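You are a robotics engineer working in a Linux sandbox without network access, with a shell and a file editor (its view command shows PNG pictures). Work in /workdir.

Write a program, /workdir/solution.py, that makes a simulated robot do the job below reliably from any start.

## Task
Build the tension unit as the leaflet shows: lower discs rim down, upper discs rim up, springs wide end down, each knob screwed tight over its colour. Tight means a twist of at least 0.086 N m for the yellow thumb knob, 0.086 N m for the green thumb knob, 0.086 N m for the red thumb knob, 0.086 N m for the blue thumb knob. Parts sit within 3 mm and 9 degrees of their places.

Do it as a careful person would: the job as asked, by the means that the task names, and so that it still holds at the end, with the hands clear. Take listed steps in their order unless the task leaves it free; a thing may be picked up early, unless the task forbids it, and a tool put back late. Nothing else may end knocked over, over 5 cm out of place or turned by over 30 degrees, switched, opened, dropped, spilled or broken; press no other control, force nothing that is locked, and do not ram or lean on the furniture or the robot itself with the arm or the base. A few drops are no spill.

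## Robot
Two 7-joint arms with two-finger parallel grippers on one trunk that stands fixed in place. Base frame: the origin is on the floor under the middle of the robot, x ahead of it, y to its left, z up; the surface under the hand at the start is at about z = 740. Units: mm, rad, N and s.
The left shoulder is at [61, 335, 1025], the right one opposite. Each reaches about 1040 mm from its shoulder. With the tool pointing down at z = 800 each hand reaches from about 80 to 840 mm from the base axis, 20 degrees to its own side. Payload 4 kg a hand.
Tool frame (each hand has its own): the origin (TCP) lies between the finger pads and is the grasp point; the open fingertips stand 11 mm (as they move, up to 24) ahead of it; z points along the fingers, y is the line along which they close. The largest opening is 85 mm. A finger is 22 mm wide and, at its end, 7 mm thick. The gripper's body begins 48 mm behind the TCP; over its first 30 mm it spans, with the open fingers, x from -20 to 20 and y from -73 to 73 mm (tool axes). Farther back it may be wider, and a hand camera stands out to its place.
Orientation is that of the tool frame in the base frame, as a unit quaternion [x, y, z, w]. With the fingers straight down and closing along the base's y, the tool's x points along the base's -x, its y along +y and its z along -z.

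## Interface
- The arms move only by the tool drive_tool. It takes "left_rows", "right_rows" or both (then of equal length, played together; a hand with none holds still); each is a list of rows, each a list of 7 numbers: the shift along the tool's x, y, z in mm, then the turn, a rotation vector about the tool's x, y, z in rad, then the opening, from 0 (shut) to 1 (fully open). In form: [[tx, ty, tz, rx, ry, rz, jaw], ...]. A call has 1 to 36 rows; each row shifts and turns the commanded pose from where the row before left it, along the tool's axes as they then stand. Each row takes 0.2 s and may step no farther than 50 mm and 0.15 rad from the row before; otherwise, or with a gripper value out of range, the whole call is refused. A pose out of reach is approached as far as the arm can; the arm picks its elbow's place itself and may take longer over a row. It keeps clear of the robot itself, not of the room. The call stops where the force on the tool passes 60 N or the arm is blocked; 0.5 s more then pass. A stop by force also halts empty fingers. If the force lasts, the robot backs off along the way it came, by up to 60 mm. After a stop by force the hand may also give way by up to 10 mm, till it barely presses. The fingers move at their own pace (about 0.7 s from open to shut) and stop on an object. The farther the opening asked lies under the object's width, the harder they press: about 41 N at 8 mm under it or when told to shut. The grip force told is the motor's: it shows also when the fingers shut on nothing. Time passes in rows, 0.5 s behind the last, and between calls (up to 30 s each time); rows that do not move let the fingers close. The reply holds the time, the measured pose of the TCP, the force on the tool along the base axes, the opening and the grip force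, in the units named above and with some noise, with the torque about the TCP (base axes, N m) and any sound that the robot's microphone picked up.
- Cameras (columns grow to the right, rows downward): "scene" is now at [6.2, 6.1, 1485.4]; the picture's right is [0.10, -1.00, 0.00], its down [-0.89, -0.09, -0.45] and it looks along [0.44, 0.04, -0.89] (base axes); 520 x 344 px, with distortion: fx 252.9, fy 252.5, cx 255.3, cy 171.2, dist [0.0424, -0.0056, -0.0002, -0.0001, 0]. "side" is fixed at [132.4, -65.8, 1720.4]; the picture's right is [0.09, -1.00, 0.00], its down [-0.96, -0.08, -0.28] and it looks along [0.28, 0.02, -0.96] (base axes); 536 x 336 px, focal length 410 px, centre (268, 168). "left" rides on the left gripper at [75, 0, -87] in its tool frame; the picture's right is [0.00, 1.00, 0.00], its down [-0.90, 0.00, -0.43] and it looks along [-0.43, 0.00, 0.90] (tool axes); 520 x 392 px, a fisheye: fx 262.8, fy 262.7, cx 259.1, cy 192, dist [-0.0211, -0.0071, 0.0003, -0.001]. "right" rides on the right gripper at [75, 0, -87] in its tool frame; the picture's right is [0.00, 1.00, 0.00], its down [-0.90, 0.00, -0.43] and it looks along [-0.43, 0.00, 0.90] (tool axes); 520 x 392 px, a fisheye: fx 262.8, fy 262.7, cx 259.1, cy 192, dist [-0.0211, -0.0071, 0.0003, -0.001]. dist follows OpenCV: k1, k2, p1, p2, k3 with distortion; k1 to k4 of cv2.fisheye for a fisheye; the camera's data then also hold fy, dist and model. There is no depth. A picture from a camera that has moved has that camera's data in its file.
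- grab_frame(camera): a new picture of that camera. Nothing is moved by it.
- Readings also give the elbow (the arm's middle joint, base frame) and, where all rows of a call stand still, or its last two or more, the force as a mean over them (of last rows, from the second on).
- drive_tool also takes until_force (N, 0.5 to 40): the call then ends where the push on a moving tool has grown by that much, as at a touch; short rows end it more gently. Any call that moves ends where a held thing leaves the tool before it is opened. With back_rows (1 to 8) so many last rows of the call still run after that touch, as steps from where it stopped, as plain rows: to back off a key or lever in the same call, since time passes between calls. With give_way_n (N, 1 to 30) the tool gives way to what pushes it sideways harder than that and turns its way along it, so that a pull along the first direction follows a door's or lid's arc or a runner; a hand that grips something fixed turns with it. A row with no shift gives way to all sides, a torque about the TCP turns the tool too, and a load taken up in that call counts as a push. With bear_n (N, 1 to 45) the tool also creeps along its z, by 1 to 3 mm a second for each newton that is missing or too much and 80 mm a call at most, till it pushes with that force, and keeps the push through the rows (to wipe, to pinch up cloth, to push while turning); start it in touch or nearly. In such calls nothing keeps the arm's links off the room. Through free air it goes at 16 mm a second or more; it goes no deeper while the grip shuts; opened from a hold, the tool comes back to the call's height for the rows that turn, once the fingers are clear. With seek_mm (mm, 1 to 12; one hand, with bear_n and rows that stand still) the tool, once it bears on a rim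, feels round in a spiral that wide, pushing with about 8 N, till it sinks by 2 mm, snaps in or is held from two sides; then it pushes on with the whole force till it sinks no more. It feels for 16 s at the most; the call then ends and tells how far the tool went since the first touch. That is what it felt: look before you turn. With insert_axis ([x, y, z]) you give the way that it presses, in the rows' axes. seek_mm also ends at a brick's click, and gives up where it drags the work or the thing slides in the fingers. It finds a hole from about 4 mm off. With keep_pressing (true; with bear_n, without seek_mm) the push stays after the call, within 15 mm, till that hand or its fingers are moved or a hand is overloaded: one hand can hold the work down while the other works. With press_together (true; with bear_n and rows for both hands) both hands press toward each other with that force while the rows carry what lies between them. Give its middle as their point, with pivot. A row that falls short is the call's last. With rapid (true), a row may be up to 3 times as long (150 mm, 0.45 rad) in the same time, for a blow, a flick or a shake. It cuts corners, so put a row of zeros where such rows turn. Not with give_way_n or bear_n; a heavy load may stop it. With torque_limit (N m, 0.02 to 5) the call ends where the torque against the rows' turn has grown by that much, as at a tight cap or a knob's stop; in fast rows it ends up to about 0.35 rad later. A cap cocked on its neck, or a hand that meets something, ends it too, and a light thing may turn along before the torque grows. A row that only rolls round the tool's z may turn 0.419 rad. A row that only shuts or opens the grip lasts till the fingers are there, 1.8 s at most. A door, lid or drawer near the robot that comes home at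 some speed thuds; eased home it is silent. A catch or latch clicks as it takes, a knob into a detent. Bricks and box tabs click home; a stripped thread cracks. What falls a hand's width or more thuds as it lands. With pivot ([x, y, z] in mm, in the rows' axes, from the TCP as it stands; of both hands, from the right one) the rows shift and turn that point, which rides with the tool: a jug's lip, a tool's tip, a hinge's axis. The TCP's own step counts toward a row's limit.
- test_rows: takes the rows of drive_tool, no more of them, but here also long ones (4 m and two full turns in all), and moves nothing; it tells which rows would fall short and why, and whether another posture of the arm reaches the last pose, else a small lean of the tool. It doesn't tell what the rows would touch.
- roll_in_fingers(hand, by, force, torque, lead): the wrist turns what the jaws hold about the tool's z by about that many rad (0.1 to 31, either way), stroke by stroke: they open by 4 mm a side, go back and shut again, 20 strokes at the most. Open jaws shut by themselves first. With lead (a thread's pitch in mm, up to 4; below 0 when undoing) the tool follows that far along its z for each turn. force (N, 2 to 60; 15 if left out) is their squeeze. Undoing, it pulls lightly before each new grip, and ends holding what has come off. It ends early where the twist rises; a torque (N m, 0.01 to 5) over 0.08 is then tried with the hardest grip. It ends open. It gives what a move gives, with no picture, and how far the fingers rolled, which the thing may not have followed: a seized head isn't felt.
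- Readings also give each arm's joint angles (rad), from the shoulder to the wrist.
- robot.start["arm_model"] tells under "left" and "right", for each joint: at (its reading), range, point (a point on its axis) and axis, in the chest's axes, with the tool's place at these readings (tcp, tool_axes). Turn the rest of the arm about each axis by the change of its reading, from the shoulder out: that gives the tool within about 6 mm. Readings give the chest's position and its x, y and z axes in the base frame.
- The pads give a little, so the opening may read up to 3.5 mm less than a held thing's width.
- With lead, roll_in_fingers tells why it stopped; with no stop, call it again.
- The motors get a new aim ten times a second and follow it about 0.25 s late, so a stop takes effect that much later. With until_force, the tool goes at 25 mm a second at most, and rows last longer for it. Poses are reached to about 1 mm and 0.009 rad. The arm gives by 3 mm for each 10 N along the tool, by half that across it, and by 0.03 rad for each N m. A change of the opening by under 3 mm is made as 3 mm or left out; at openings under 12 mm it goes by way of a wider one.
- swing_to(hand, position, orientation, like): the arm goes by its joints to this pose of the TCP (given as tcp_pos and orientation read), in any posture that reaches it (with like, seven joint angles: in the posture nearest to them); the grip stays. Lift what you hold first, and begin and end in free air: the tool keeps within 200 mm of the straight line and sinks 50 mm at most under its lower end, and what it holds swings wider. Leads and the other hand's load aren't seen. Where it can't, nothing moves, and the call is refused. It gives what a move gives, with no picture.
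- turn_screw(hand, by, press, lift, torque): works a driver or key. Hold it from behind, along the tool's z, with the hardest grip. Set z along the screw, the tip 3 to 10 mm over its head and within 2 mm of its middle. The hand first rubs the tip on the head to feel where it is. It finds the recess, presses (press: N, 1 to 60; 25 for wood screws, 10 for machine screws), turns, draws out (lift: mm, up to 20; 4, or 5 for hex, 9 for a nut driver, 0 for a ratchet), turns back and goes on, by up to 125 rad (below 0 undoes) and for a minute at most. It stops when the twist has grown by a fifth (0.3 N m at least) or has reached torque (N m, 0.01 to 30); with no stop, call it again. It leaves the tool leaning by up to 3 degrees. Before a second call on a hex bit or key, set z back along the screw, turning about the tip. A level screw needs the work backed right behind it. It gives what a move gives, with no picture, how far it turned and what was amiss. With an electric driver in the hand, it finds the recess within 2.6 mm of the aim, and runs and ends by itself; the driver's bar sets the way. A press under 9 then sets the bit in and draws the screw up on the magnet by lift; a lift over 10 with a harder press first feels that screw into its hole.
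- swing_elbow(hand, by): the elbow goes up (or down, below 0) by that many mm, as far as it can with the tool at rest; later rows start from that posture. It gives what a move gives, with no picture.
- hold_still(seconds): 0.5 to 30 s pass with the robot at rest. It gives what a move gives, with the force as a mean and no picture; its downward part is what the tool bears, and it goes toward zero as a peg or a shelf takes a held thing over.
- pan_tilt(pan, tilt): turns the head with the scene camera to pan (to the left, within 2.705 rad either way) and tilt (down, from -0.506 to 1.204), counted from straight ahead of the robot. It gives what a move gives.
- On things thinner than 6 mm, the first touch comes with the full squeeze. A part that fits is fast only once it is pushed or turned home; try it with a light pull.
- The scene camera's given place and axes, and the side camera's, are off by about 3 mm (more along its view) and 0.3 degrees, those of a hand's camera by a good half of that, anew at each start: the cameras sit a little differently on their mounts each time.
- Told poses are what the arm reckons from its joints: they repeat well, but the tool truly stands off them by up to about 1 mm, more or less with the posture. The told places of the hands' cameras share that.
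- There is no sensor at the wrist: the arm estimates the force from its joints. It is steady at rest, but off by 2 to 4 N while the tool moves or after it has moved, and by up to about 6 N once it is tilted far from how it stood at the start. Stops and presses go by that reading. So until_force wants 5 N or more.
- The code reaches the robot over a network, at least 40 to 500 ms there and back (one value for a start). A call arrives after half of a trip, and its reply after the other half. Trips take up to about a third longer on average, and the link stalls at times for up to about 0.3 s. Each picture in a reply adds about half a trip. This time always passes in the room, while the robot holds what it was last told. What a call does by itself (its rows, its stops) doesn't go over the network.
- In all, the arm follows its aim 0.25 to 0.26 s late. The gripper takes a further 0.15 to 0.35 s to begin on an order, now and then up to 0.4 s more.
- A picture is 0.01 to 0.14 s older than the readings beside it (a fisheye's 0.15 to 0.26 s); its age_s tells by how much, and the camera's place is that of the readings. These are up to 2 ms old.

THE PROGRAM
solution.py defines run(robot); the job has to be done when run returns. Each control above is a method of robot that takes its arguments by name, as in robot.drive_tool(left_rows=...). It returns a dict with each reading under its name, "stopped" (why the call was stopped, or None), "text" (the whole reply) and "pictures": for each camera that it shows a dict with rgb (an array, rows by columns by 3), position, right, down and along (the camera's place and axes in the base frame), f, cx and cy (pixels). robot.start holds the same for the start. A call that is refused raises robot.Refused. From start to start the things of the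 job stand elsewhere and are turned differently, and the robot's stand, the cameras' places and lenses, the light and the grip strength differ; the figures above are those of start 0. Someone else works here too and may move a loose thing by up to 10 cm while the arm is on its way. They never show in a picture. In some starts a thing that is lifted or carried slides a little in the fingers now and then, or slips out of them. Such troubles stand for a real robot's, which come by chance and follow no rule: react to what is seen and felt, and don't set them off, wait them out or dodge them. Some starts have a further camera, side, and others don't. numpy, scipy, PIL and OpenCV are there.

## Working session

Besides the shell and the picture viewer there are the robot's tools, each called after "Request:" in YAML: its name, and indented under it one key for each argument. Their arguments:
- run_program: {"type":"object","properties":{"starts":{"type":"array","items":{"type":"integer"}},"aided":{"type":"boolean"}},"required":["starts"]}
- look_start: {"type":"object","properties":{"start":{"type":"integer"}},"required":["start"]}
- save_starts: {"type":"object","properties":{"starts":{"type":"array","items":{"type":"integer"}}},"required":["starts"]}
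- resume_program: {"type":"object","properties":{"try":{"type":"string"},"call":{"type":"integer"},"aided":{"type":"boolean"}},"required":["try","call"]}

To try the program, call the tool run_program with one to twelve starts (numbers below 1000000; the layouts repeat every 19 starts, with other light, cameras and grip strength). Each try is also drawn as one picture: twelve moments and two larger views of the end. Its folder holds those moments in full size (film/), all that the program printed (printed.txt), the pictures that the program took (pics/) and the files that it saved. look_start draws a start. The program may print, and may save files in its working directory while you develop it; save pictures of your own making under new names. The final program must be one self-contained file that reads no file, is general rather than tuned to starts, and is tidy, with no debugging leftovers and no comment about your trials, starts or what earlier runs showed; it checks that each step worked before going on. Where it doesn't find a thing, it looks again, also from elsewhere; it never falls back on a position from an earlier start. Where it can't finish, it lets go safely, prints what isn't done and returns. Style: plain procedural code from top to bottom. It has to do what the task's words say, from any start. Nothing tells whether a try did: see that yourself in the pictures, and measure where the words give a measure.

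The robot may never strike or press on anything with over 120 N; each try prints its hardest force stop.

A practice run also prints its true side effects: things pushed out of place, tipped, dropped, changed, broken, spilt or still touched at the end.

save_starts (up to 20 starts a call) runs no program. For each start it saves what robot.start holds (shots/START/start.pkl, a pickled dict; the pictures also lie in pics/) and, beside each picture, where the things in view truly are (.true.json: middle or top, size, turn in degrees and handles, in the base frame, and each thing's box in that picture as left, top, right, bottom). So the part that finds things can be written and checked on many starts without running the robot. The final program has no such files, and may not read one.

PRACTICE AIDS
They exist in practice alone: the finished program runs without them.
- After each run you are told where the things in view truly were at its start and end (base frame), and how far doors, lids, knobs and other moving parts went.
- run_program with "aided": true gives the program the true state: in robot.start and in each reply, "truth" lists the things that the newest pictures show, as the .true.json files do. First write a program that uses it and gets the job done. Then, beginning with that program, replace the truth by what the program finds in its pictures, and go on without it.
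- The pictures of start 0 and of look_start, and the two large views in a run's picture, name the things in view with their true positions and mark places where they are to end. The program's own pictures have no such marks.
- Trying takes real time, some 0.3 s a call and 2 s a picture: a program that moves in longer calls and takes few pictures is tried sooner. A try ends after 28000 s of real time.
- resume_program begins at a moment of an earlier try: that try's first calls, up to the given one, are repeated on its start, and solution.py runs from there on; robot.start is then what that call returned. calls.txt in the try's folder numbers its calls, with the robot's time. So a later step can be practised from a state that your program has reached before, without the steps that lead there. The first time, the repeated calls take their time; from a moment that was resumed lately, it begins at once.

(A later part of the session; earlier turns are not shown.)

```bash
cd /workdir; cat src/h_survey.py src/i_plan.py
```

```text
# ---------------------------------------------------------------- looking over the table

def look(job, hand):
    arm = job.arms[hand]
    return classify(make_view(take_picture(job, hand), arm.mount), arm.cast, opening(job, hand))


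def photograph(job, hand, stations):
    """Pictures from stations given as (ahead of the base, aside, height, roll, pitch)."""
    pictures = []
    for ahead, aside, height, roll, pitch in stations:
        point = np.array([job.base[0] + ahead, job.base[1] + SIDE[hand] * aside, job.table + height])
        travel(job, hand, make_pose(point, wrist_yaw(hand, point, roll), pitch), jaw=FULL_OPENING, rest=1)
        pictures.append(take_picture(job, hand))
    return pictures


def find_base(job):
    """A first place for the base: from the pictures at the start, else by turning the head."""
    pictures = list(job.robot.start['pictures'].values())
    for pan in (.3, 0., .6, -.3, None):
        score, base = max((spot_base(make_view(picture)) for picture in pictures), key=lambda match: match[0])
        if score > 1:
            return base
        if pan is not None:
            job.robot.pan_tilt(pan=pan, tilt=1.)
            pictures = [take_picture(job, 'scene')]
    raise Failed('the base is not found')


def calibrate(job, hand):
    """Learns where this arm finds the base and its own camera; returns its views of the table."""
    change_to(job, hand)
    arm = job.arms[hand]
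    pictures = photograph(job, hand, CLOSE_STATIONS + WIDE_STATIONS[hand])
    matches = sorted((spot_base(make_view(picture)) for picture in pictures[:4]), key=lambda match: -match[0])
    arm.base, arm.mount = fit_base(pictures, np.median([base for _, base in matches[:3]], 0))
    print('CAL', hand, arm.base, np.degrees(arm.base[3]), arm.mount[:3], np.degrees(arm.mount[3:]))  #dev
    views = [make_view(picture, arm.mount) for picture in pictures]
    arm.cast = colour_cast(views, arm.base)
    return [classify(view, arm.cast, FULL_OPENING) for view in views]


def ring_colours(views, base):
    """The colour round each post, leftmost first."""
    rings = post_places(base)[:, None] + 14 * heading(np.linspace(0, 2 * np.pi, 24))
    shares = [top_view(views, rings, colour).mean(1) for colour in KNOBS]
    colours = [KNOBS[index] for index in np.argmax(shares, 0)]
    if len(set(colours)) < 4:
        raise Failed('the colours of the rings are not clear')
    return colours


def map_floor(job, views, centre, radius):
    """Notes, near a centre, where the views show the bare table, a tray or some thing."""
    seen, table = top_view(views, job.grid, 'seen'), top_view(views, job.grid, 'table')
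    wood = top_view(views, job.grid + TRAY * UP, 'wood')
    fresh = (seen > .9) & (np.linalg.norm(job.grid[..., :2] - centre[:2], axis=-1) < radius)
    job.relief[fresh] = np.where(table > .35, 0, np.where(wood > .35, TRAY, 25))[fresh]


def from_base(job, points):
    """How far points lie behind the row of posts, and along it from its middle."""
    offsets = points - job.base[:3]
    return offsets @ heading(job.base[3]), abs(offsets @ heading(job.base[3] + np.pi / 2))


def map_table_top(job):
    """The cells behind the table's front edge that the base and its feet leave free."""
    ahead, aside = from_base(job, job.grid)
    bare = morph(morph(np.uint8(job.relief == 0), cv2.MORPH_OPEN, 3), cv2.MORPH_CLOSE, 15)
    return (morph(np.maximum.accumulate(bare), cv2.MORPH_ERODE, 2) > 0) & ((abs(ahead) > 14) | (aside > 136))


def map_tall_things(job, views):
    """Heights of the base, of bulky things beside it and of the leaflets that lean back behind it."""
    ahead, aside = from_base(job, job.grid)
    covered = (job.relief > TRAY) & (np.max([top_view([view], job.grid, 'table') for view in views], 0) < .5)
    feet = cv2.morphologyEx(np.uint8(covered & (ahead > 55)), cv2.MORPH_OPEN, np.ones((7, 31)))
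    tall = np.minimum(2.2 * CELL * np.maximum.accumulate(feet).cumsum(0), 270)
    bulky = morph(morph(np.uint8((job.relief > TRAY) & job.top), cv2.MORPH_CLOSE, 5), cv2.MORPH_OPEN, 10)
    tall = np.maximum(tall, HOVER * np.maximum(bulky * (aside > 280), aside > 410))
    tall[(abs(ahead - 5) < 38) & (aside < 114)] = PLATE
    tall[(abs(ahead - PINS_BEHIND) < 7) & (aside < BAR_LENGTH / 2)] = PLATE + 20
    for post in post_places(job.base):
        tall[np.linalg.norm(job.grid[..., :2] - post[:2], axis=-1) < 13] = POST_TOP + 12
    return tall


def list_parts(job, views, kinds):
    corners = job.grid[0, 0], job.grid[-1, -1]
    return [part for kind in kinds for part in spot(job, views, kind, corners[0][:2], corners[1][:2])]


def survey(job):
    """Finds the base, the parts and what stands in the way; sets aside what only looks like a part."""
    job.base = find_base(job)
    views = []
    for hand in ('right', 'left'):
        views += calibrate(job, hand)
        job.base = job.arms[hand].base
    job.table = np.mean([arm.base[2] for arm in job.arms.values()]) - PLATE
    job.colours = ring_colours(views, job.base)
    job.grid = level_grid(job.base[:2] - [260, 420], job.base[:2] + [300, 480], job.table, CELL)
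    job.relief = np.zeros(job.grid.shape[:2])
    map_floor(job, views, job.base, np.inf)
    job.top = map_table_top(job)
    job.tall = map_tall_things(job, views)
    job.parts = list_parts(job, views, ('bar', 'disc', 'spring') + KNOBS)
    surplus = []
    for kind, count in (('disc', 8), ('spring', 4), *zip(KNOBS, [1] * 4)):
        alike = [part for part in job.parts if part.kind == kind]
        trayed = [part for part in alike if part.wood > .25 and count > 1]
        alike.sort(key=lambda part: min((apart(part, other) for other in trayed), default=0) / 100 - part.score)
        surplus += alike[count:]
    for part in surplus:
        forget(job, part)
    job.foreign = [thing for thing in surplus if all(apart(thing, part) > 30 for part in job.parts)]
    for part in job.parts: print('PART', part.kind, part.place, '%.2f' % part.score, '%.2f' % part.wood)  #dev
    for part in job.foreign: print('FOREIGN', part.kind, part.place, '%.2f' % part.score)  #dev


def look_from(job, hand, stations):
    arm, pictures = job.arms[hand], photograph(job, hand, stations)
    return [classify(make_view(picture, arm.mount), arm.cast, FULL_OPENING) for picture in pictures]


def search(job, hand, kind, stations):
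    """Looks over the table anew for a kind of part."""
    change_to(job, hand)
    views = look_from(job, hand, stations)
    map_floor(job, views, job.arms[hand].pose, 150)
    note(job, views[0], kind, list_parts(job, views, [kind]))


def odd_cells(job, views, base, kind):
    """A grid on the plate and, where no stack hides it, how much each cell fails to show the bare plate."""
    cells = level_grid((-28, -102), (33 if kind == 'bar' else 19, 103), 2, CELL)
    grid = base[:3] + cells @ Rotation.from_rotvec(base[3] * UP).as_matrix().T

    def from_posts(points):
        return np.linalg.norm(points[..., :2] - post_places(base)[:, None, None, :2], axis=-1)

    odd, counts, radii = 0, 0, from_posts(grid)
    for view in views:
        rise = (view.origin - grid) / (view.origin - grid)[..., 2:]
        seen = np.all([from_posts(grid + height * rise).min(0) > (15 if height < 16 or kind in KNOBS else 10)
                       for height in range(0, 48, 5)], 0)
        seen &= (top_view([view], grid, 'seen') > .9) & (abs(radii.min(0) - RING_RADIUS) > 2.5)
        rings = sum(top_view([view], grid, colour) * disc for colour, disc in zip(job.colours, radii < RING_RADIUS))
        white = (top_view([view], grid, 'metal') + top_view([view], grid, 'wood')) * (radii.min(0) > RING_RADIUS)
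        odd = odd + seen * np.maximum(1 - rings - white, top_view([view], grid, 'sharp'))
        counts = counts + seen
    return grid, odd / np.maximum(counts, 1)


def spot_on_plate(job, hand, kind):
    """The place of a part that lies loose on the base's plate, or None."""
    grid, odd = odd_cells(job, look_from(job, hand, PLATE_STATIONS), job.arms[hand].base, kind)
    kernel = np.ones((4, 70)) / 280 if kind == 'bar' else ring_kernel(0, SHAPES[kind].width / 2, CELL)
    score = cv2.filter2D(odd, -1, kernel, borderType=cv2.BORDER_CONSTANT)
    print('   stray', score.max(), grid[np.unravel_index(score.argmax(), score.shape)])  #dev
    return grid[np.unravel_index(score.argmax(), score.shape)] if score.max() > .16 else None


def count_near(places, part):
    return sum(np.linalg.norm(place[:2] - part.place[:2]) < 12 for place in places)


def note(job, view, kind, found):
    """Adds the parts found, unless close looks keep finding nothing there; drops known ones seen to be gone."""
    known = [part for part in job.parts if part.kind == kind]
    job.parts += [part for part in found
                  if all(apart(part, other) > 15 for other in known) and count_near(job.vacant, part) < 3]
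    for part in known:
        bare = top_view([view], part.place + level_grid((-6, -6), (7, 7), 0, 3), 'floor').mean() > .9
        if bare and all(apart(part, other) > 15 for other in found):
            forget(job, part)


def forget(job, part):
    job.parts = [known for known in job.parts if known is not part]


# ---------------------------------------------------------------- choosing how to take and bring a part

def obstacles(job, part=None, post=None):
    """Heights of what is in the way, bare and with a margin, leaving out a part or a post."""
    small, tall = job.relief.copy(), job.tall.copy()
    if part is not None:
        offsets = job.grid[..., :2] - part.place[:2]
        if part.kind == 'bar':
            along = heading(part.yaw)[:2]
            offsets = offsets - np.clip(offsets @ along, -BAR_LENGTH / 2, BAR_LENGTH / 2)[..., None] * along
        small[(np.linalg.norm(offsets, axis=-1) < SHAPES[part.kind].width / 2 + 7) & (small > TRAY)] = 0
    if post is not None:
        tall[np.linalg.norm(job.grid[..., :2] - post[:2], axis=-1) < 14] = PLATE
    heights = np.maximum(small, tall).astype(np.float32)
    return np.array([heights, cv2.dilate(heights, np.uint8(ring_kernel(0, 9, CELL) > 0))])


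def crowding(job, heights, pose, width):
    """How deep the gripper would reach into obstacles and, counting less, into their margins."""
    points = pose[:3] + gripper_points(width) @ tool_axes(pose).T
    depths = job.table + heights[(slice(None), *cells_of(job, points))] - points[:, 2]
    return np.clip(depths, 0, 25).sum(1) @ [1, .15]


def way_with_load(job, hand, kind, goal, front=0):
    """Poses that bring a held part low over the table to above a goal, at last from that far in front of it."""
    start, gate = job.arms[hand].pose, shifted(goal, -front * heading(job.base[3]))
    way = [start, shifted(start, [min(gate[0] - start[0], 0), 0, 0]), gate]
    heights = np.clip(obstacles(job)[1] + 14, 42, HOVER)
    load = np.outer(np.linspace(-.5, .5, 11), [BAR_LENGTH * (kind == 'bar'), 0, 0]) + TIP * UP
    points = np.r_[gripper_points(SHAPES[kind].width), load]
    level = 0
    for pose in np.concatenate([np.linspace(a, b, 30) for a, b in zip(way, way[1:])]):
        offsets = points @ tool_axes(pose).T
        level = max(level, job.table + (heights[cells_of(job, pose[:3] + offsets)] - offsets[:, 2]).max())
    way = [at_height(pose, level) for pose in way] + [over(job, gate), over(job, goal)] * (front > 0)
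    return [within_reach(hand, pose) for pose in way]


def suits_arm(job, hand, pose):
    """Whether, with the elbow up, a steep hand's wrist bends its usual way and clears the robot and the leaflets."""
    fingers, span = tool_axes(pose)[:, 2], stretch(hand, pose)
    wrist = pose[:3] - WRIST * fingers
    dip = (np.arccos((span ** 2 + FOREARM ** 2 - UPPER_ARM ** 2) / (2 * span * FOREARM))
           - np.arcsin((wrist[2] - SHOULDER[hand][2]) / span))
    outward = fingers @ heading(azimuth(hand, wrist))
    along, under = outward * np.cos(dip) - fingers[2] * np.sin(dip), -outward * np.sin(dip) - fingers[2] * np.cos(dip)
    return span > 400 and 230 < wrist[0] < job.base[0] + 30 and -.2 < along < .85 and under > -.1


def usable_poses(job, hand, point, yaw, pitch):
    """The pose with that yaw, as a list that is empty where the arm cannot take it."""
    roll = (SIDE[hand] * (yaw - azimuth(hand, point))) % (2 * np.pi)
    pose = make_pose(point, wrist_yaw(hand, point, roll), pitch)
    usable = .1 < roll < 5.6 and 250 < stretch(hand, pose) <= REACH
    return [pose] if usable and (abs(pitch) <= STEEP or (1 < roll < 4.4 and suits_arm(job, hand, pose))) else []


def all_yaws(hand, point):
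    return wrist_yaw(hand, point, np.arange(.12, 5.6, .13))


def seat_of(job, hand, step):
    """Where the middle of a step's part is let go, as this arm finds it."""
    base = job.arms[hand].base
    place = base[:3] + PINS_BEHIND * heading(base[3]) if step.kind == 'bar' else post_places(base)[step.post]
    return place + (step.height - PLATE) * UP


def delivery(job, hand, heights, step, offset, pitch):
    """The best (cost, pose) that brings a part, held at an offset in the tool, to its seat with that pitch."""
    seat = seat_of(job, hand, step)
    if abs(pitch) > step.most_pitch:
        return np.inf, None
    yaws = job.arms[hand].base[3] + np.array([-.5, .5]) * np.pi if step.kind == 'bar' else all_yaws(hand, seat)
    options = [(np.inf, None)]
    for yaw in yaws:
        for pose in usable_poses(job, hand, seat, yaw, pitch):
            pose = shifted(pose, -tool_axes(pose) @ offset)
            if stretch(hand, shifted(pose, step.drop * UP)) <= REACH + 6:
                cost = crowding(job, heights, pose, SHAPES[step.kind].width + 9) * (step.kind != 'bar')
                options.append((cost + 1.5 * abs(pose[3] - azimuth(hand, seat)), pose))
    return min(options, key=lambda option: option[0])


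def on_peg(job, part):
    return part.place[2] >= job.table + ON_PEG - 6


def on_rim(job, part):
    """Whether a part is a disc that lies rim down on something flat, where only the very fingertips can take it."""
    return part.kind == 'disc' and part.axis is not None and part.axis[2] == 1 and not on_peg(job, part)


def on_side(kind, up):
    """Whether a part is a spring or knob that lies on its side."""
    return kind not in ('bar', 'disc') and abs(up[2]) < .5


def grasps(job, hand, part, up):
    """All ways to take a part whose vector up should be upright: (pose, the pitch that makes it so)."""
    tilt, toward = np.arccos(np.clip(up[2], -1, 1)), np.arctan2(up[1], up[0])
    if 0 < tilt < np.pi:
        sides = [(toward, -tilt), (toward + np.pi, tilt)]
    elif part.kind == 'bar':
        sides = [(part.yaw, 0), (part.yaw + np.pi, 0)]
    else:
        sides = [(yaw, -tilt) for yaw in all_yaws(hand, part.place)]
    pitches = np.arange(-.4, .81, .05) if tilt else np.outer([0, .04, .08, .14, .2, .3, .4], [1, -1]).ravel()[1:]
    aim, depth, corner = part.place, SHAPES[part.kind].depth, 0
    if on_rim(job, part):
        # Only the lower corners of leaning fingertips get down to the rim.
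        pitches, depth, corner = pitches[pitches < .31], 3, 10
    elif on_side(part.kind, up):
        # Both corners stay under the axis, and the wide end juts out so that the part can be stood on it.
        pitches, aim = pitches[22 * abs(pitches) < SHAPES[part.kind].width / 2 - 4], aim + 3.5 * up
    floor = job.table + TRAY * (part.wood > .4 and abs(up[2]) == 1) + .5
    for yaw, aligned in sides:
        for pitch in pitches:
            for pose in usable_poses(job, hand, aim, yaw, pitch):
                pose = shifted(pose, -tool_axes(pose) @ [corner * np.clip(10 * pitch, -1, 1), 0, TIP - depth])
                yield shifted(pose, max(floor - lowest(pose), 0) * UP), (pitch - aligned + np.pi) % (2 * np.pi) - np.pi


def misses(job, pose):
    """How often a grasp like this one has failed."""
    return sum(np.linalg.norm((pose - missed) * [1, 1, 1, 20, 20, 20]) < 10 for missed in job.missed)


def set_down_pitch(kind, pitch):
    """The nearest pitch with which the hand gets down to the table; a disc may drop the last bit."""
    return np.clip(pitch, -1.3 if kind == 'disc' else -1.19, .6)


def plan_grasps(job, hand, part, step, up):
    """Ways to take a part, best first. Where none brings it to its seat, it is to be set down on the way:
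    turned toward upright if the hand can turn it far enough, else just where there is more room."""
    near_part, near_seat = obstacles(job, part=part), obstacles(job, post=seat_of(job, hand, step))
    askew = part.kind == 'disc' and abs(up[2]) < 1
    most_unturned = .7 if on_side(part.kind, up) else 1.2 if part.kind == 'disc' and not on_rim(job, part) else 1.62
    plans, deliveries = [], {}

    def add(cost, pose, pitch, direct, jaw):
        cost += crowding(job, near_part, pose, jaw) * (1 if direct else 3)
        cost += 1.5 * abs(pose[3] - azimuth(hand, pose)) + 30 * misses(job, pose)
        cost += sum(20 * angle + 10 * angle ** 2 for angle in (np.linalg.norm(pose[4:]), direct * abs(pitch)))
        offset, held = np.array([part.place - pose[:3], up]) @ tool_axes(pose)
        plans.append(SimpleNamespace(cost=cost, pose=pose, pitch=pitch, offset=offset, up=held, direct=direct, jaw=jaw))

    jaw = CAGE if on_rim(job, part) else SHAPES[part.kind].jaw
    for pose, pitch in grasps(job, hand, part, up * np.sign(up[2]) if askew else up):
        if round(pitch, 3) not in deliveries:
            offset = (part.place - pose[:3]) @ tool_axes(pose)
            deliveries[round(pitch, 3)] = delivery(job, hand, near_seat, step, offset, pitch)
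        cost, goal = deliveries[round(pitch, 3)]
        unturned = abs(pitch - set_down_pitch(part.kind, pitch))
        if goal is not None and not askew:
            add(cost, pose, pitch, True, jaw)
        elif unturned < most_unturned:
            add(60 + 100 * unturned, pose, pitch, False, jaw)
        else:
            add(260, pose, pitch_of(pose), False, jaw)
    doubted = count_near(job.doubts, part) % 2 == 1 and part.wood < .4
    if part.kind not in ('bar', 'disc') and (doubted or on_side(part.kind, up)):
        for pose, _ in grasps(job, hand, part, UP):
            for along in (0, -6, 6):
                cost = (-60 if doubted else 140) + abs(along)
                add(cost, shifted(pose, along * heading(pose[3])), pitch_of(pose), False, jaw + 8)
    return sorted(plans, key=lambda plan: plan.cost)


def choose_hand(job, part, step):
    """The hand that would do best with a part if it stood upright, and the pose in which it would take it."""
    options = [(plans[0].cost + 4 * (hand != job.hand) + .02 * stretch(hand, plans[0].pose), hand, plans[0].pose)
               for hand in HANDS for plans in [plan_grasps(job, hand, part, step, UP)] if plans]
    print('   hands', [(round(float(c), 1), h) for c, h, p in options])  #dev
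    return min(options, key=lambda option: option[0])[1:] if options else (None, None)


def free_places(job, hand, kind, seat):
    """Bare spots before the base, with their costs, that this hand reaches and so does the one nearer to a seat."""
    room = cv2.distanceTransform(np.uint8((obstacles(job)[0] == 0) & job.top), cv2.DIST_L2, 3) * CELL
    if kind == 'bar':
        room = cv2.erode(room, np.ones((1, int(BAR_LENGTH / CELL))))
    cost = np.linalg.norm(job.grid - (job.base[:3] - [110, 0, PLATE]), axis=-1) / 10 - 2 * np.minimum(room, 55)
    for name in (hand, min(HANDS, key=lambda name: np.linalg.norm(seat - SHOULDER[name]))):
        cost += np.maximum(np.linalg.norm(job.grid[..., :2] - SHOULDER[name][:2], axis=-1) - 660, 0)
    cost, places = cost[::12, ::12].ravel(), job.grid[::12, ::12].reshape(-1, 3)
    return [(cost[index], places[index]) for index in np.argsort(cost)[:16]]


def plan_set_down(job, hand, kind, step, plan):
    """The pose in which to let a held part go on a bare spot, and the spot. The part is as nearly upright as the
    hand can turn it; one that stays on its side points away from the robot, which suits either wrist."""
    heights, shape, options = obstacles(job), SHAPES[kind], []
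    for cost, place in free_places(job, hand, kind, seat_of(job, hand, step)):
        for pitch in set_down_pitch(kind, plan.pitch) * np.array([1, .92, .84, .3]):
            askew = abs(plan.pitch - pitch)
            rest = abs(np.cos(askew)) * shape.height / 2 + abs(np.sin(askew)) * shape.width / 2
            for yaw in ([-np.pi / 2, np.pi / 2] if kind == 'bar' else all_yaws(hand, place)):
                for pose in usable_poses(job, hand, place + rest * UP, yaw, pitch):
                    pose = shifted(pose, -tool_axes(pose) @ plan.offset)
                    pose = shifted(pose, max(job.table + 1 - lowest(pose), 0) * UP)
                    up = tool_axes(pose) @ plan.up
                    awkward = abs(pose[3] - azimuth(hand, place)) + 10 * on_side(kind, up) * (1 - up[0])
                    crowded = crowding(job, heights, pose, shape.jaw)
                    options.append((cost + 100 * askew + 3 * crowded + awkward, pose, place))
    if not options:
        raise Failed('there is no room to set the part down')
    print('   set down', min(options, key=lambda option: option[0]))  #dev
    return min(options, key=lambda option: option[0])[1:]
```

```bash
cd /workdir; cat src/j_act.py src/k_main.py; cat mk.sh fin.sh
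```

```text
# ---------------------------------------------------------------- handling parts

def inspect(job, hand, part, pose):
    """Looks at a part from two places, others if that failed before, and measures it; returns whether it is there."""
    shape, heights, failures = SHAPES[part.kind], obstacles(job), count_near(job.vacant + job.doubts, part)
    hover = shifted(over(job, pose), 12 * min(failures, 1) * heading(2.4 * failures))
    forward, sideways = heading(hover[3]), heading(hover[3] + np.pi / 2)
    asides = [shifted(hover, by) for by in (65 * forward, 60 * sideways, -60 * sideways)]
    costs = [crowding(job, heights, shifted(pose, -30 * UP), shape.jaw) + max(stretch(hand, pose) - REACH, 0)
             + max(pose[0] - job.base[0] - 20, 0) / 5 + (index - failures) % 3 * 3 for index, pose in enumerate(asides)]
    views = []
    for pose in (asides[np.argmin(costs)], hover):
        travel(job, hand, pose, jaw=shape.jaw, rest=1)
        views.append(look(job, hand))
        found = spot(job, views[-1:], part.kind, part.place[:2] - 140, part.place[:2] + 140)
        nearest = min(found, key=lambda other: apart(part, other), default=None)
        print('   near', None if nearest is None else (nearest.place - part.place, round(float(nearest.score), 2)))  #dev
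        if nearest is None or apart(part, nearest) > 15:
            forget(job, part)
            job.vacant.append(part.place)
            note(job, views[-1], part.kind, found)
            return False
    part.place, part.wood, part.score = nearest.place, nearest.wood, max(part.score, nearest.score)
    map_floor(job, views, part.place, 120)
    if part.kind == 'bar':
        part.yaw = nearest.yaw
    sound = measure_bar(views, part) if part.kind == 'bar' else measure_round(views, part, job.table)
    if not sound:
        job.doubts.append(part.place)
    return sound


def laden(job, hand):
    return grip_force(job, hand) > 1 and opening(job, hand) > 7.5


def holds(job, hand, kind):
    return laden(job, hand) and abs(opening(job, hand) - SHAPES[kind].width + 1) < 4.5


def lower_gently(job, hand, goal, force):
    """Lowers the hand until it is at the goal or touches something; returns how far it stays above."""
    for _ in range(3):
        before = job.arms[hand].pose[2]
        if move(job, hand, goal, step=5, until_force=force) or before - job.arms[hand].pose[2] < 2.5:
            break
    return measured(job, hand)[0][2] - goal[2]


def pinch_lightly(job, hand, pose):
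    """Feels for the opening that just holds a disc on a flat top, where a full squeeze could shoot it away."""
    if lower_gently(job, hand, shifted(pose, -6 * UP), 6) > 8:
        return False
    touch, width = at_height(pose, job.arms[hand].pose[2]), SHAPES['disc'].width
    jaw = width - .8
    for _ in range(6):
        move(job, hand, touch, jaw=CAGE, rest=3)
        move(job, hand, shifted(touch, -2.5 * UP))
        move(job, hand, shifted(touch, -2.5 * UP), jaw=jaw, rest=4)
        if grip_force(job, hand) > 14:
            jaw += .3
        else:
            move(job, hand, shifted(touch, 2 * UP), step=2, rest=2)
            if grip_force(job, hand) > 2:
                return True
            jaw -= .4
        if jaw < width - 1.9:
            break
    return False


def pick_up(job, hand, part, plan):
    """Takes a part; returns whether the fingers hold it."""
    near = shifted(plan.pose, max(job.table + 32 - lowest(plan.pose), part.place[2] + 16 - lowest(plan.pose)) * UP)
    if not move(job, hand, *way_to(job, hand, plan.pose), near, jaw=plan.jaw):
        return False
    if on_rim(job, part):
        return pinch_lightly(job, hand, plan.pose)
    if not move(job, hand, plan.pose, step=5, until_force=12):
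        short = job.arms[hand].pose[2] - plan.pose[2]
        if short > 3:
            return False
        move(job, hand, shifted(plan.pose, (short + 1) * UP))
    plan.offset = (part.place - job.arms[hand].pose[:3]) @ tool_axes(plan.pose)
    set_jaw(job, hand, 0)
    return holds(job, hand, part.kind) if plan.direct else laden(job, hand)


def carry(job, hand, *poses):
    """Moves a held part through poses, slowly if the grip is a light one."""
    return move(job, hand, *poses, step=15. if job.arms[hand].jaw else 45.)


def let_go(job, hand, kind):
    set_jaw(job, hand, SHAPES[kind].width + 8)


def set_down(job, hand, part, step, plan):
    """Puts a held part on a bare spot, from where it is taken anew."""
    goal, place = plan_set_down(job, hand, part.kind, step, plan)
    carry(job, hand, *way_with_load(job, hand, part.kind, goal), shifted(goal, 20 * UP))
    if laden(job, hand):
        lower_gently(job, hand, shifted(goal, -2 * UP), 8)
    set_jaw(job, hand, max(opening(job, hand), SHAPES[part.kind].width) + 14)
    part.place, part.axis, part.yaw, part.wood = place + 8 * UP, None, np.pi / 2, 0
    job.relief[np.linalg.norm(job.grid - place, axis=-1) < 15] = 25


def feel_for_hole(job, hand):
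    """Lets the robot feel round until the held part sinks onto the post, then sets the tool straight again."""
    pose = job.arms[hand].pose
    drive(job, hand, [[0] * 6] * 2, bear_n=8, seek_mm=5, insert_axis=[float(v) for v in -tool_axes(pose)[2]])
    move(job, hand, np.r_[job.arms[hand].pose[:3], pose[3:]])


def thread_on(job, hand, step, goal):
    """Lowers a held bar, disc or spring over its pins or post; returns whether it went down."""
    if lower_gently(job, hand, goal, 8) < HOME:
        return True
    if step.kind == 'bar':
        for along in (2, -2, 4, -4, 6, -6):
            aim = shifted(goal, along * heading(goal[3]))
            move(job, hand, shifted(job.arms[hand].pose, 4 * UP), at_height(aim, job.arms[hand].pose[2] + 4))
            if not holds(job, hand, 'bar'):
                return False
            if lower_gently(job, hand, aim, 8) < HOME:
                return True
        return False
    feel_for_hole(job, hand)
    return job.arms[hand].pose[2] - goal[2] < HOME


def roll_to(job, hand, joint, lead=0., **options):
    """Rolls the wrist to that angle, following a thread's lead."""
    count = int(abs(joint - last_joint(job, hand)) / .41) + 1
    angle = (joint - last_joint(job, hand)) / count
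    drive(job, hand, [[0, 0, lead * angle / (2 * np.pi), 0, 0, angle]] * count, **options)


def start_thread(job, hand, goal):
    """Turns a held knob onto its post; returns whether a light pull shows that the thread has caught."""
    arm = job.arms[hand]
    for attempt in range(3):
        move(job, hand, np.r_[goal[:2], goal[2] + 5, arm.pose[3], goal[4:]])
        roll_to(job, hand, -2.4)
        lower_gently(job, hand, shifted(arm.pose, -13 * UP), 8)
        if attempt or arm.pose[2] > goal[2] + 2:
            feel_for_hole(job, hand)
        drive(job, hand, [[0, 0, 1.5, 0, 0, 0]])
        roll_to(job, hand, 2.4, THREAD_PITCH, torque_limit=.4)
        seated, level = arm.pose, measured(job, hand)[0][2]
        drive(job, hand, [[*(2 * UP @ arm.axes), 0, 0, 0]] * 3)
        if not holds(job, hand, 'knob'):
            return False
        if measured(job, hand)[0][2] - level < 2:
            move(job, hand, at_height(seated, level))
            return True
    return False


def screw_on(job, hand, goal):
    """Starts a held knob and turns it until the twist has twice risen to the tight one; returns whether it started."""
    if not start_thread(job, hand, goal):
        return False
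    level, turns, stops = measured(job, hand)[0][2], 0, 0
    let_go(job, hand, 'knob')
    if job.hook(job, hand, 'screw'): return True  #dev
    while turns < 2 * THREAD_TURNS and stops < 2:
        roll_to(job, hand, 0)
        height = level - THREAD_PITCH * min(turns, THREAD_TURNS)
        move(job, hand, np.r_[goal[:2], height, job.arms[hand].pose[3], goal[4:]])
        job.reading = job.robot.roll_in_fingers(hand=hand, by=4 * np.pi, lead=THREAD_PITCH, torque=TWIST)
        assume_commanded(job, hand, *measured(job, hand))
        rolled = float(job.reading['fingers rolled'])
        turns += rolled / (2 * np.pi)
        stops = 0 if not job.reading['stopped'] else stops + 1 if rolled < 1 else 1
        print('   turns', turns, stops)  #dev
    if stops < 2 or turns < THREAD_TURNS / 2:
        raise Failed('the knob does not run down its thread')
    return True


def bring_home(job, hand, step, plan):
    """Carries a held part to its seat and fits it; returns whether that worked."""
    heights = obstacles(job, post=seat_of(job, hand, step))
    goal = delivery(job, hand, heights, step, plan.offset, plan.pitch)[1]
    if goal is None or not plan.direct:
        return False
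    way = way_with_load(job, hand, step.kind, goal, 80 + PINS_BEHIND * (step.kind == 'bar'))
    if not carry(job, hand, *way, shifted(goal, step.drop * UP)) or not holds(job, hand, step.kind):
        return False
    job.hook(job, hand, 'over')  #dev
    if step.kind in KNOBS:
        return screw_on(job, hand, goal)
    if not thread_on(job, hand, step, goal) or not holds(job, hand, step.kind):
        return False
    firm = job.arms[hand].jaw == 0
    let_go(job, hand, step.kind)
    return firm or fit_in_place(job, hand, step)


# ---------------------------------------------------------------- lost parts

def drag_forward(job, hand, place):
    """With the shut fingertips on top of a part, draws it between two posts to the front of the plate."""
    base = job.arms[hand].base
    forward, along = heading(base[3]), heading(base[3] + np.pi / 2)
    aside = (place - base[:3]) @ along
    lane = POST_PITCH * np.round(aside / POST_PITCH)
    points = [place + (lane - aside + np.clip(aside - lane, -4, 4)) * along, base[:3] + lane * along - 18 * forward]
    for yaw in (base[3] + SIDE[hand] * turn for turn in (0, np.pi)):
        for pose in usable_poses(job, hand, points[0] + (TIP + 1) * UP, yaw, 0):
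            travel(job, hand, pose, jaw=0)
            lower_gently(job, hand, pose, 6)
            move(job, hand, shifted(job.arms[hand].pose, (points[1] - points[0]) * [1, 1, 0]), step=4, bear_n=6)
            return


def clear_plate(job, hand, step):
    """Works a part that lies loose on the plate toward the table; returns whether there was one."""
    place = spot_on_plate(job, hand, step.kind)
    if place is None:
        return False
    shape, heights, options = SHAPES[step.kind], obstacles(job), [(np.inf, None)]
    for yaw in (job.base[3] + np.array([-.5, .5]) * np.pi if step.kind == 'bar' else all_yaws(hand, place)):
        for along in (0, -3, 3, -6, 6, -9, 9):
            for pose in usable_poses(job, hand, place + along * heading(yaw) + (TIP - 1) * UP, yaw, 0):
                cost = sum(crowding(job, heights[[0, 0]], pose, width) for width in (shape.jaw, shape.width - 4))
                cost = cost * (step.kind != 'bar') + 2 * abs(along) + abs(pose[3] - azimuth(hand, place))
                options.append((cost + 10 * misses(job, pose), pose))
    cost, goal = min(options, key=lambda option: option[0])
    print('   clear', goal, cost)  #dev
    if cost > 50:
        drag_forward(job, hand, place)
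        return True
    travel(job, hand, goal, jaw=shape.jaw)
    if step.kind == 'disc':
        taken = pinch_lightly(job, hand, goal)
    else:
        if lower_gently(job, hand, goal, 7) > 1:
            move(job, hand, shifted(job.arms[hand].pose, 2 * UP))
        set_jaw(job, hand, 0)
        taken = laden(job, hand)
    if taken:
        part = SimpleNamespace(kind=step.kind, place=place, score=1)
        set_down(job, hand, part, step, SimpleNamespace(pitch=0, offset=(TIP - shape.height / 2) * UP, up=-UP))
        job.parts.append(part)
    else:
        job.missed.append(goal)
        set_jaw(job, hand, shape.jaw)
    return True


def fit_in_place(job, hand, step):
    """Feels whether a step's part is on its post, and screws it down if it is a knob; returns whether it is fitted."""
    shape, offset = SHAPES[step.kind], (TIP + step.feel - step.height) * UP
    goal = delivery(job, hand, obstacles(job, post=seat_of(job, hand, step)), step, offset, 0)[1]
    if goal is None:
        return False
    travel(job, hand, goal, jaw=shape.jaw)
    if lower_gently(job, hand, goal, 7) > 2:
        return False
    set_jaw(job, hand, 0)
    fitted = (holds(job, hand, step.kind) and opening(job, hand) > shape.width - 5
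              and (step.kind not in KNOBS or screw_on(job, hand, job.arms[hand].pose)))
    let_go(job, hand, step.kind)
    return fitted


def recover(job, hand, step):
    """Looks for a part that has left the fingers; returns whether it had fallen onto its post and is now fitted."""
    lost_at = job.arms[hand].pose[:3]
    ahead, toward = min(lost_at[0] - job.base[0], -40), SIDE[hand] * (lost_at[1] - job.base[1])
    search(job, hand, step.kind, [(ahead, toward + by, 200, .3, 0) for by in (40, -40)])
    over_post = step.kind != 'bar' and np.linalg.norm((lost_at - seat_of(job, hand, step))[:2]) < 30
    if over_post and fit_in_place(job, hand, step):
        return True
    for _ in range(4):
        if ahead < -130 or abs(toward) > 220 or not clear_plate(job, hand, step):
            break
    return False


# ---------------------------------------------------------------- the job

def make_steps(colours):
    """The leaflet's steps. A part is let go with its middle at height, after a slow way down of drop;
    fingertips at the level feel find it on its post."""
    def at_posts(name, kind, **values):
        return [SimpleNamespace(name=f'{name} at {colour}', kind=kind or colour, post=post, **values)
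                for post, colour in enumerate(colours)]

    return ([SimpleNamespace(name='eyelet bar', kind='bar', height=33.5, drop=22, most_pitch=STEEP, sense=1)]
            + at_posts('lower disc', 'disc', height=38, drop=37, feel=30.5, most_pitch=STEEP, sense=1)
            + at_posts('upper disc', 'disc', height=46, drop=29, feel=39.5, most_pitch=STEEP, sense=-1)
            + at_posts('spring', 'spring', height=54, drop=28, feel=45, most_pitch=STEEP, sense=1)
            + at_posts('knob', None, height=72, drop=10, feel=65.5, most_pitch=.09, sense=1))


def next_part(job, step):
    """The known part that suits a step best; one that is missing is searched for, ever less strictly."""
    def faint(part):
        return part.kind == 'spring' and part.score < .8

    def upside_down(part):
        return part.kind == 'disc' and part.axis is not None and part.axis[2] * step.sense == -1

    def lacking():
        trusted = [part for part in job.parts
                   if part.kind == step.kind and not faint(part) and count_near(job.doubts, part) != 2]
        return all(map(upside_down, trusted)) and len(trusted) < sum(later.kind == step.kind for later in job.steps)

    def handicap(part):
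        return count_near(job.doubts, part) + 3.5 * faint(part) + upside_down(part) * (3.5 - on_peg(job, part))

    for hand in (job.hand, other_hand(job.hand)):
        if lacking():
            search(job, hand, step.kind, WIDE_STATIONS[hand])
    for _ in range(4):
        if not lacking() or not clear_plate(job, job.hand, step):
            break
    alike = [part for part in job.parts if part.kind == step.kind]
    if alike:
        return min(alike, key=lambda part: (handicap(part), abs(part.place[1] - job.base[1])))
    if job.strictness < .75:
        raise Failed('the part is not found')
    job.strictness, job.vacant = job.strictness - .15, []
    return next_part(job, step)


def do_step(job, step):
    job.strictness = 1.
    for _ in range(36):
        part = next_part(job, step)
        hand, pose = choose_hand(job, part, step)
        if hand is None:
            forget(job, part)
            continue
        change_to(job, hand)
        if not inspect(job, hand, part, pose) or (part.kind == 'disc' and next_part(job, step) is not part):
            continue
        plans = plan_grasps(job, hand, part, step, part.axis * step.sense)
        if not plans:
            job.doubts.append(part.place)
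            continue
        plan = plans[0]
        change_to(job, hand)
        print('   plan', plan)  #dev
        if not pick_up(job, hand, part, plan):
            print('MISSED')  #dev
            job.doubts.append(part.place)
            job.missed.append(plan.pose)
            set_jaw(job, hand, plan.jaw)
            continue
        job.hook(job, hand, 'picked', step)  #dev
        if bring_home(job, hand, step, plan):
            forget(job, part)
            return
        if laden(job, hand):
            set_down(job, hand, part, step, plan)
            continue
        print('LOST', job.arms[hand].pose)  #dev
        forget(job, part)
        if recover(job, hand, step):
            return
    raise Failed('it did not work in many attempts')


def withdraw(job, hand):
    """Lowers what a hand may still hold onto whatever is under it, lets go and takes the hand clear."""
    if laden(job, hand):
        lower_gently(job, hand, at_height(job.arms[hand].pose, job.table + TIP), 8)
        set_jaw(job, hand, min(opening(job, hand) + 10, FULL_OPENING))
    park(job, hand)


def run(robot):
    job = SimpleNamespace(robot=robot, reading=robot.start, table=NOMINAL_TABLE, hand=None, arms={}, steps=None,
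                          strictness=1., parts=[], foreign=[], doubts=[], vacant=[], missed=[])
    job.hook = getattr(robot, 'hook')  #dev
    for hand in HANDS:
        job.arms[hand] = SimpleNamespace(jaw=FULL_OPENING)
        assume_commanded(job, hand, *measured(job, hand))
    try:
        survey(job)
        job.steps = make_steps(job.colours)
        while job.steps:
            print('STEP', job.steps[0].name)  #dev
            do_step(job, job.steps[0])
            job.steps.pop(0)
        print('ALL DONE')  #dev
    except (Failed, robot.Refused) as trouble:
        left = ', '.join(step.name for step in job.steps) if job.steps else 'the whole job'
        print(f'Not done: {left} ({trouble})')
    if job.hand:
        for hand in (job.hand, other_hand(job.hand)):
            withdraw(job, hand)


#!/bin/bash
cd /workdir; cat src/*.py dev/harness.py "$@" > solution.py; python -m pyflakes solution.py 2>/dev/null; python -c "import ast;ast.parse(open('solution.py').read())"; wc -l solution.py
#!/bin/bash
cd /workdir; cat src/*.py | grep -v '#dev' | python -c "import sys; sys.stdout.write(sys.stdin.read().rstrip()+'\n')" > solution.py
python dev/names.py; python -c "import ast;ast.parse(open('solution.py').read())"; wc -l solution.py; awk 'length>125' solution.py | wc -l; awk '{if(length>m)m=length}END{print m}' solution.py; grep -n "print\|hook\|open(" solution.py
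```

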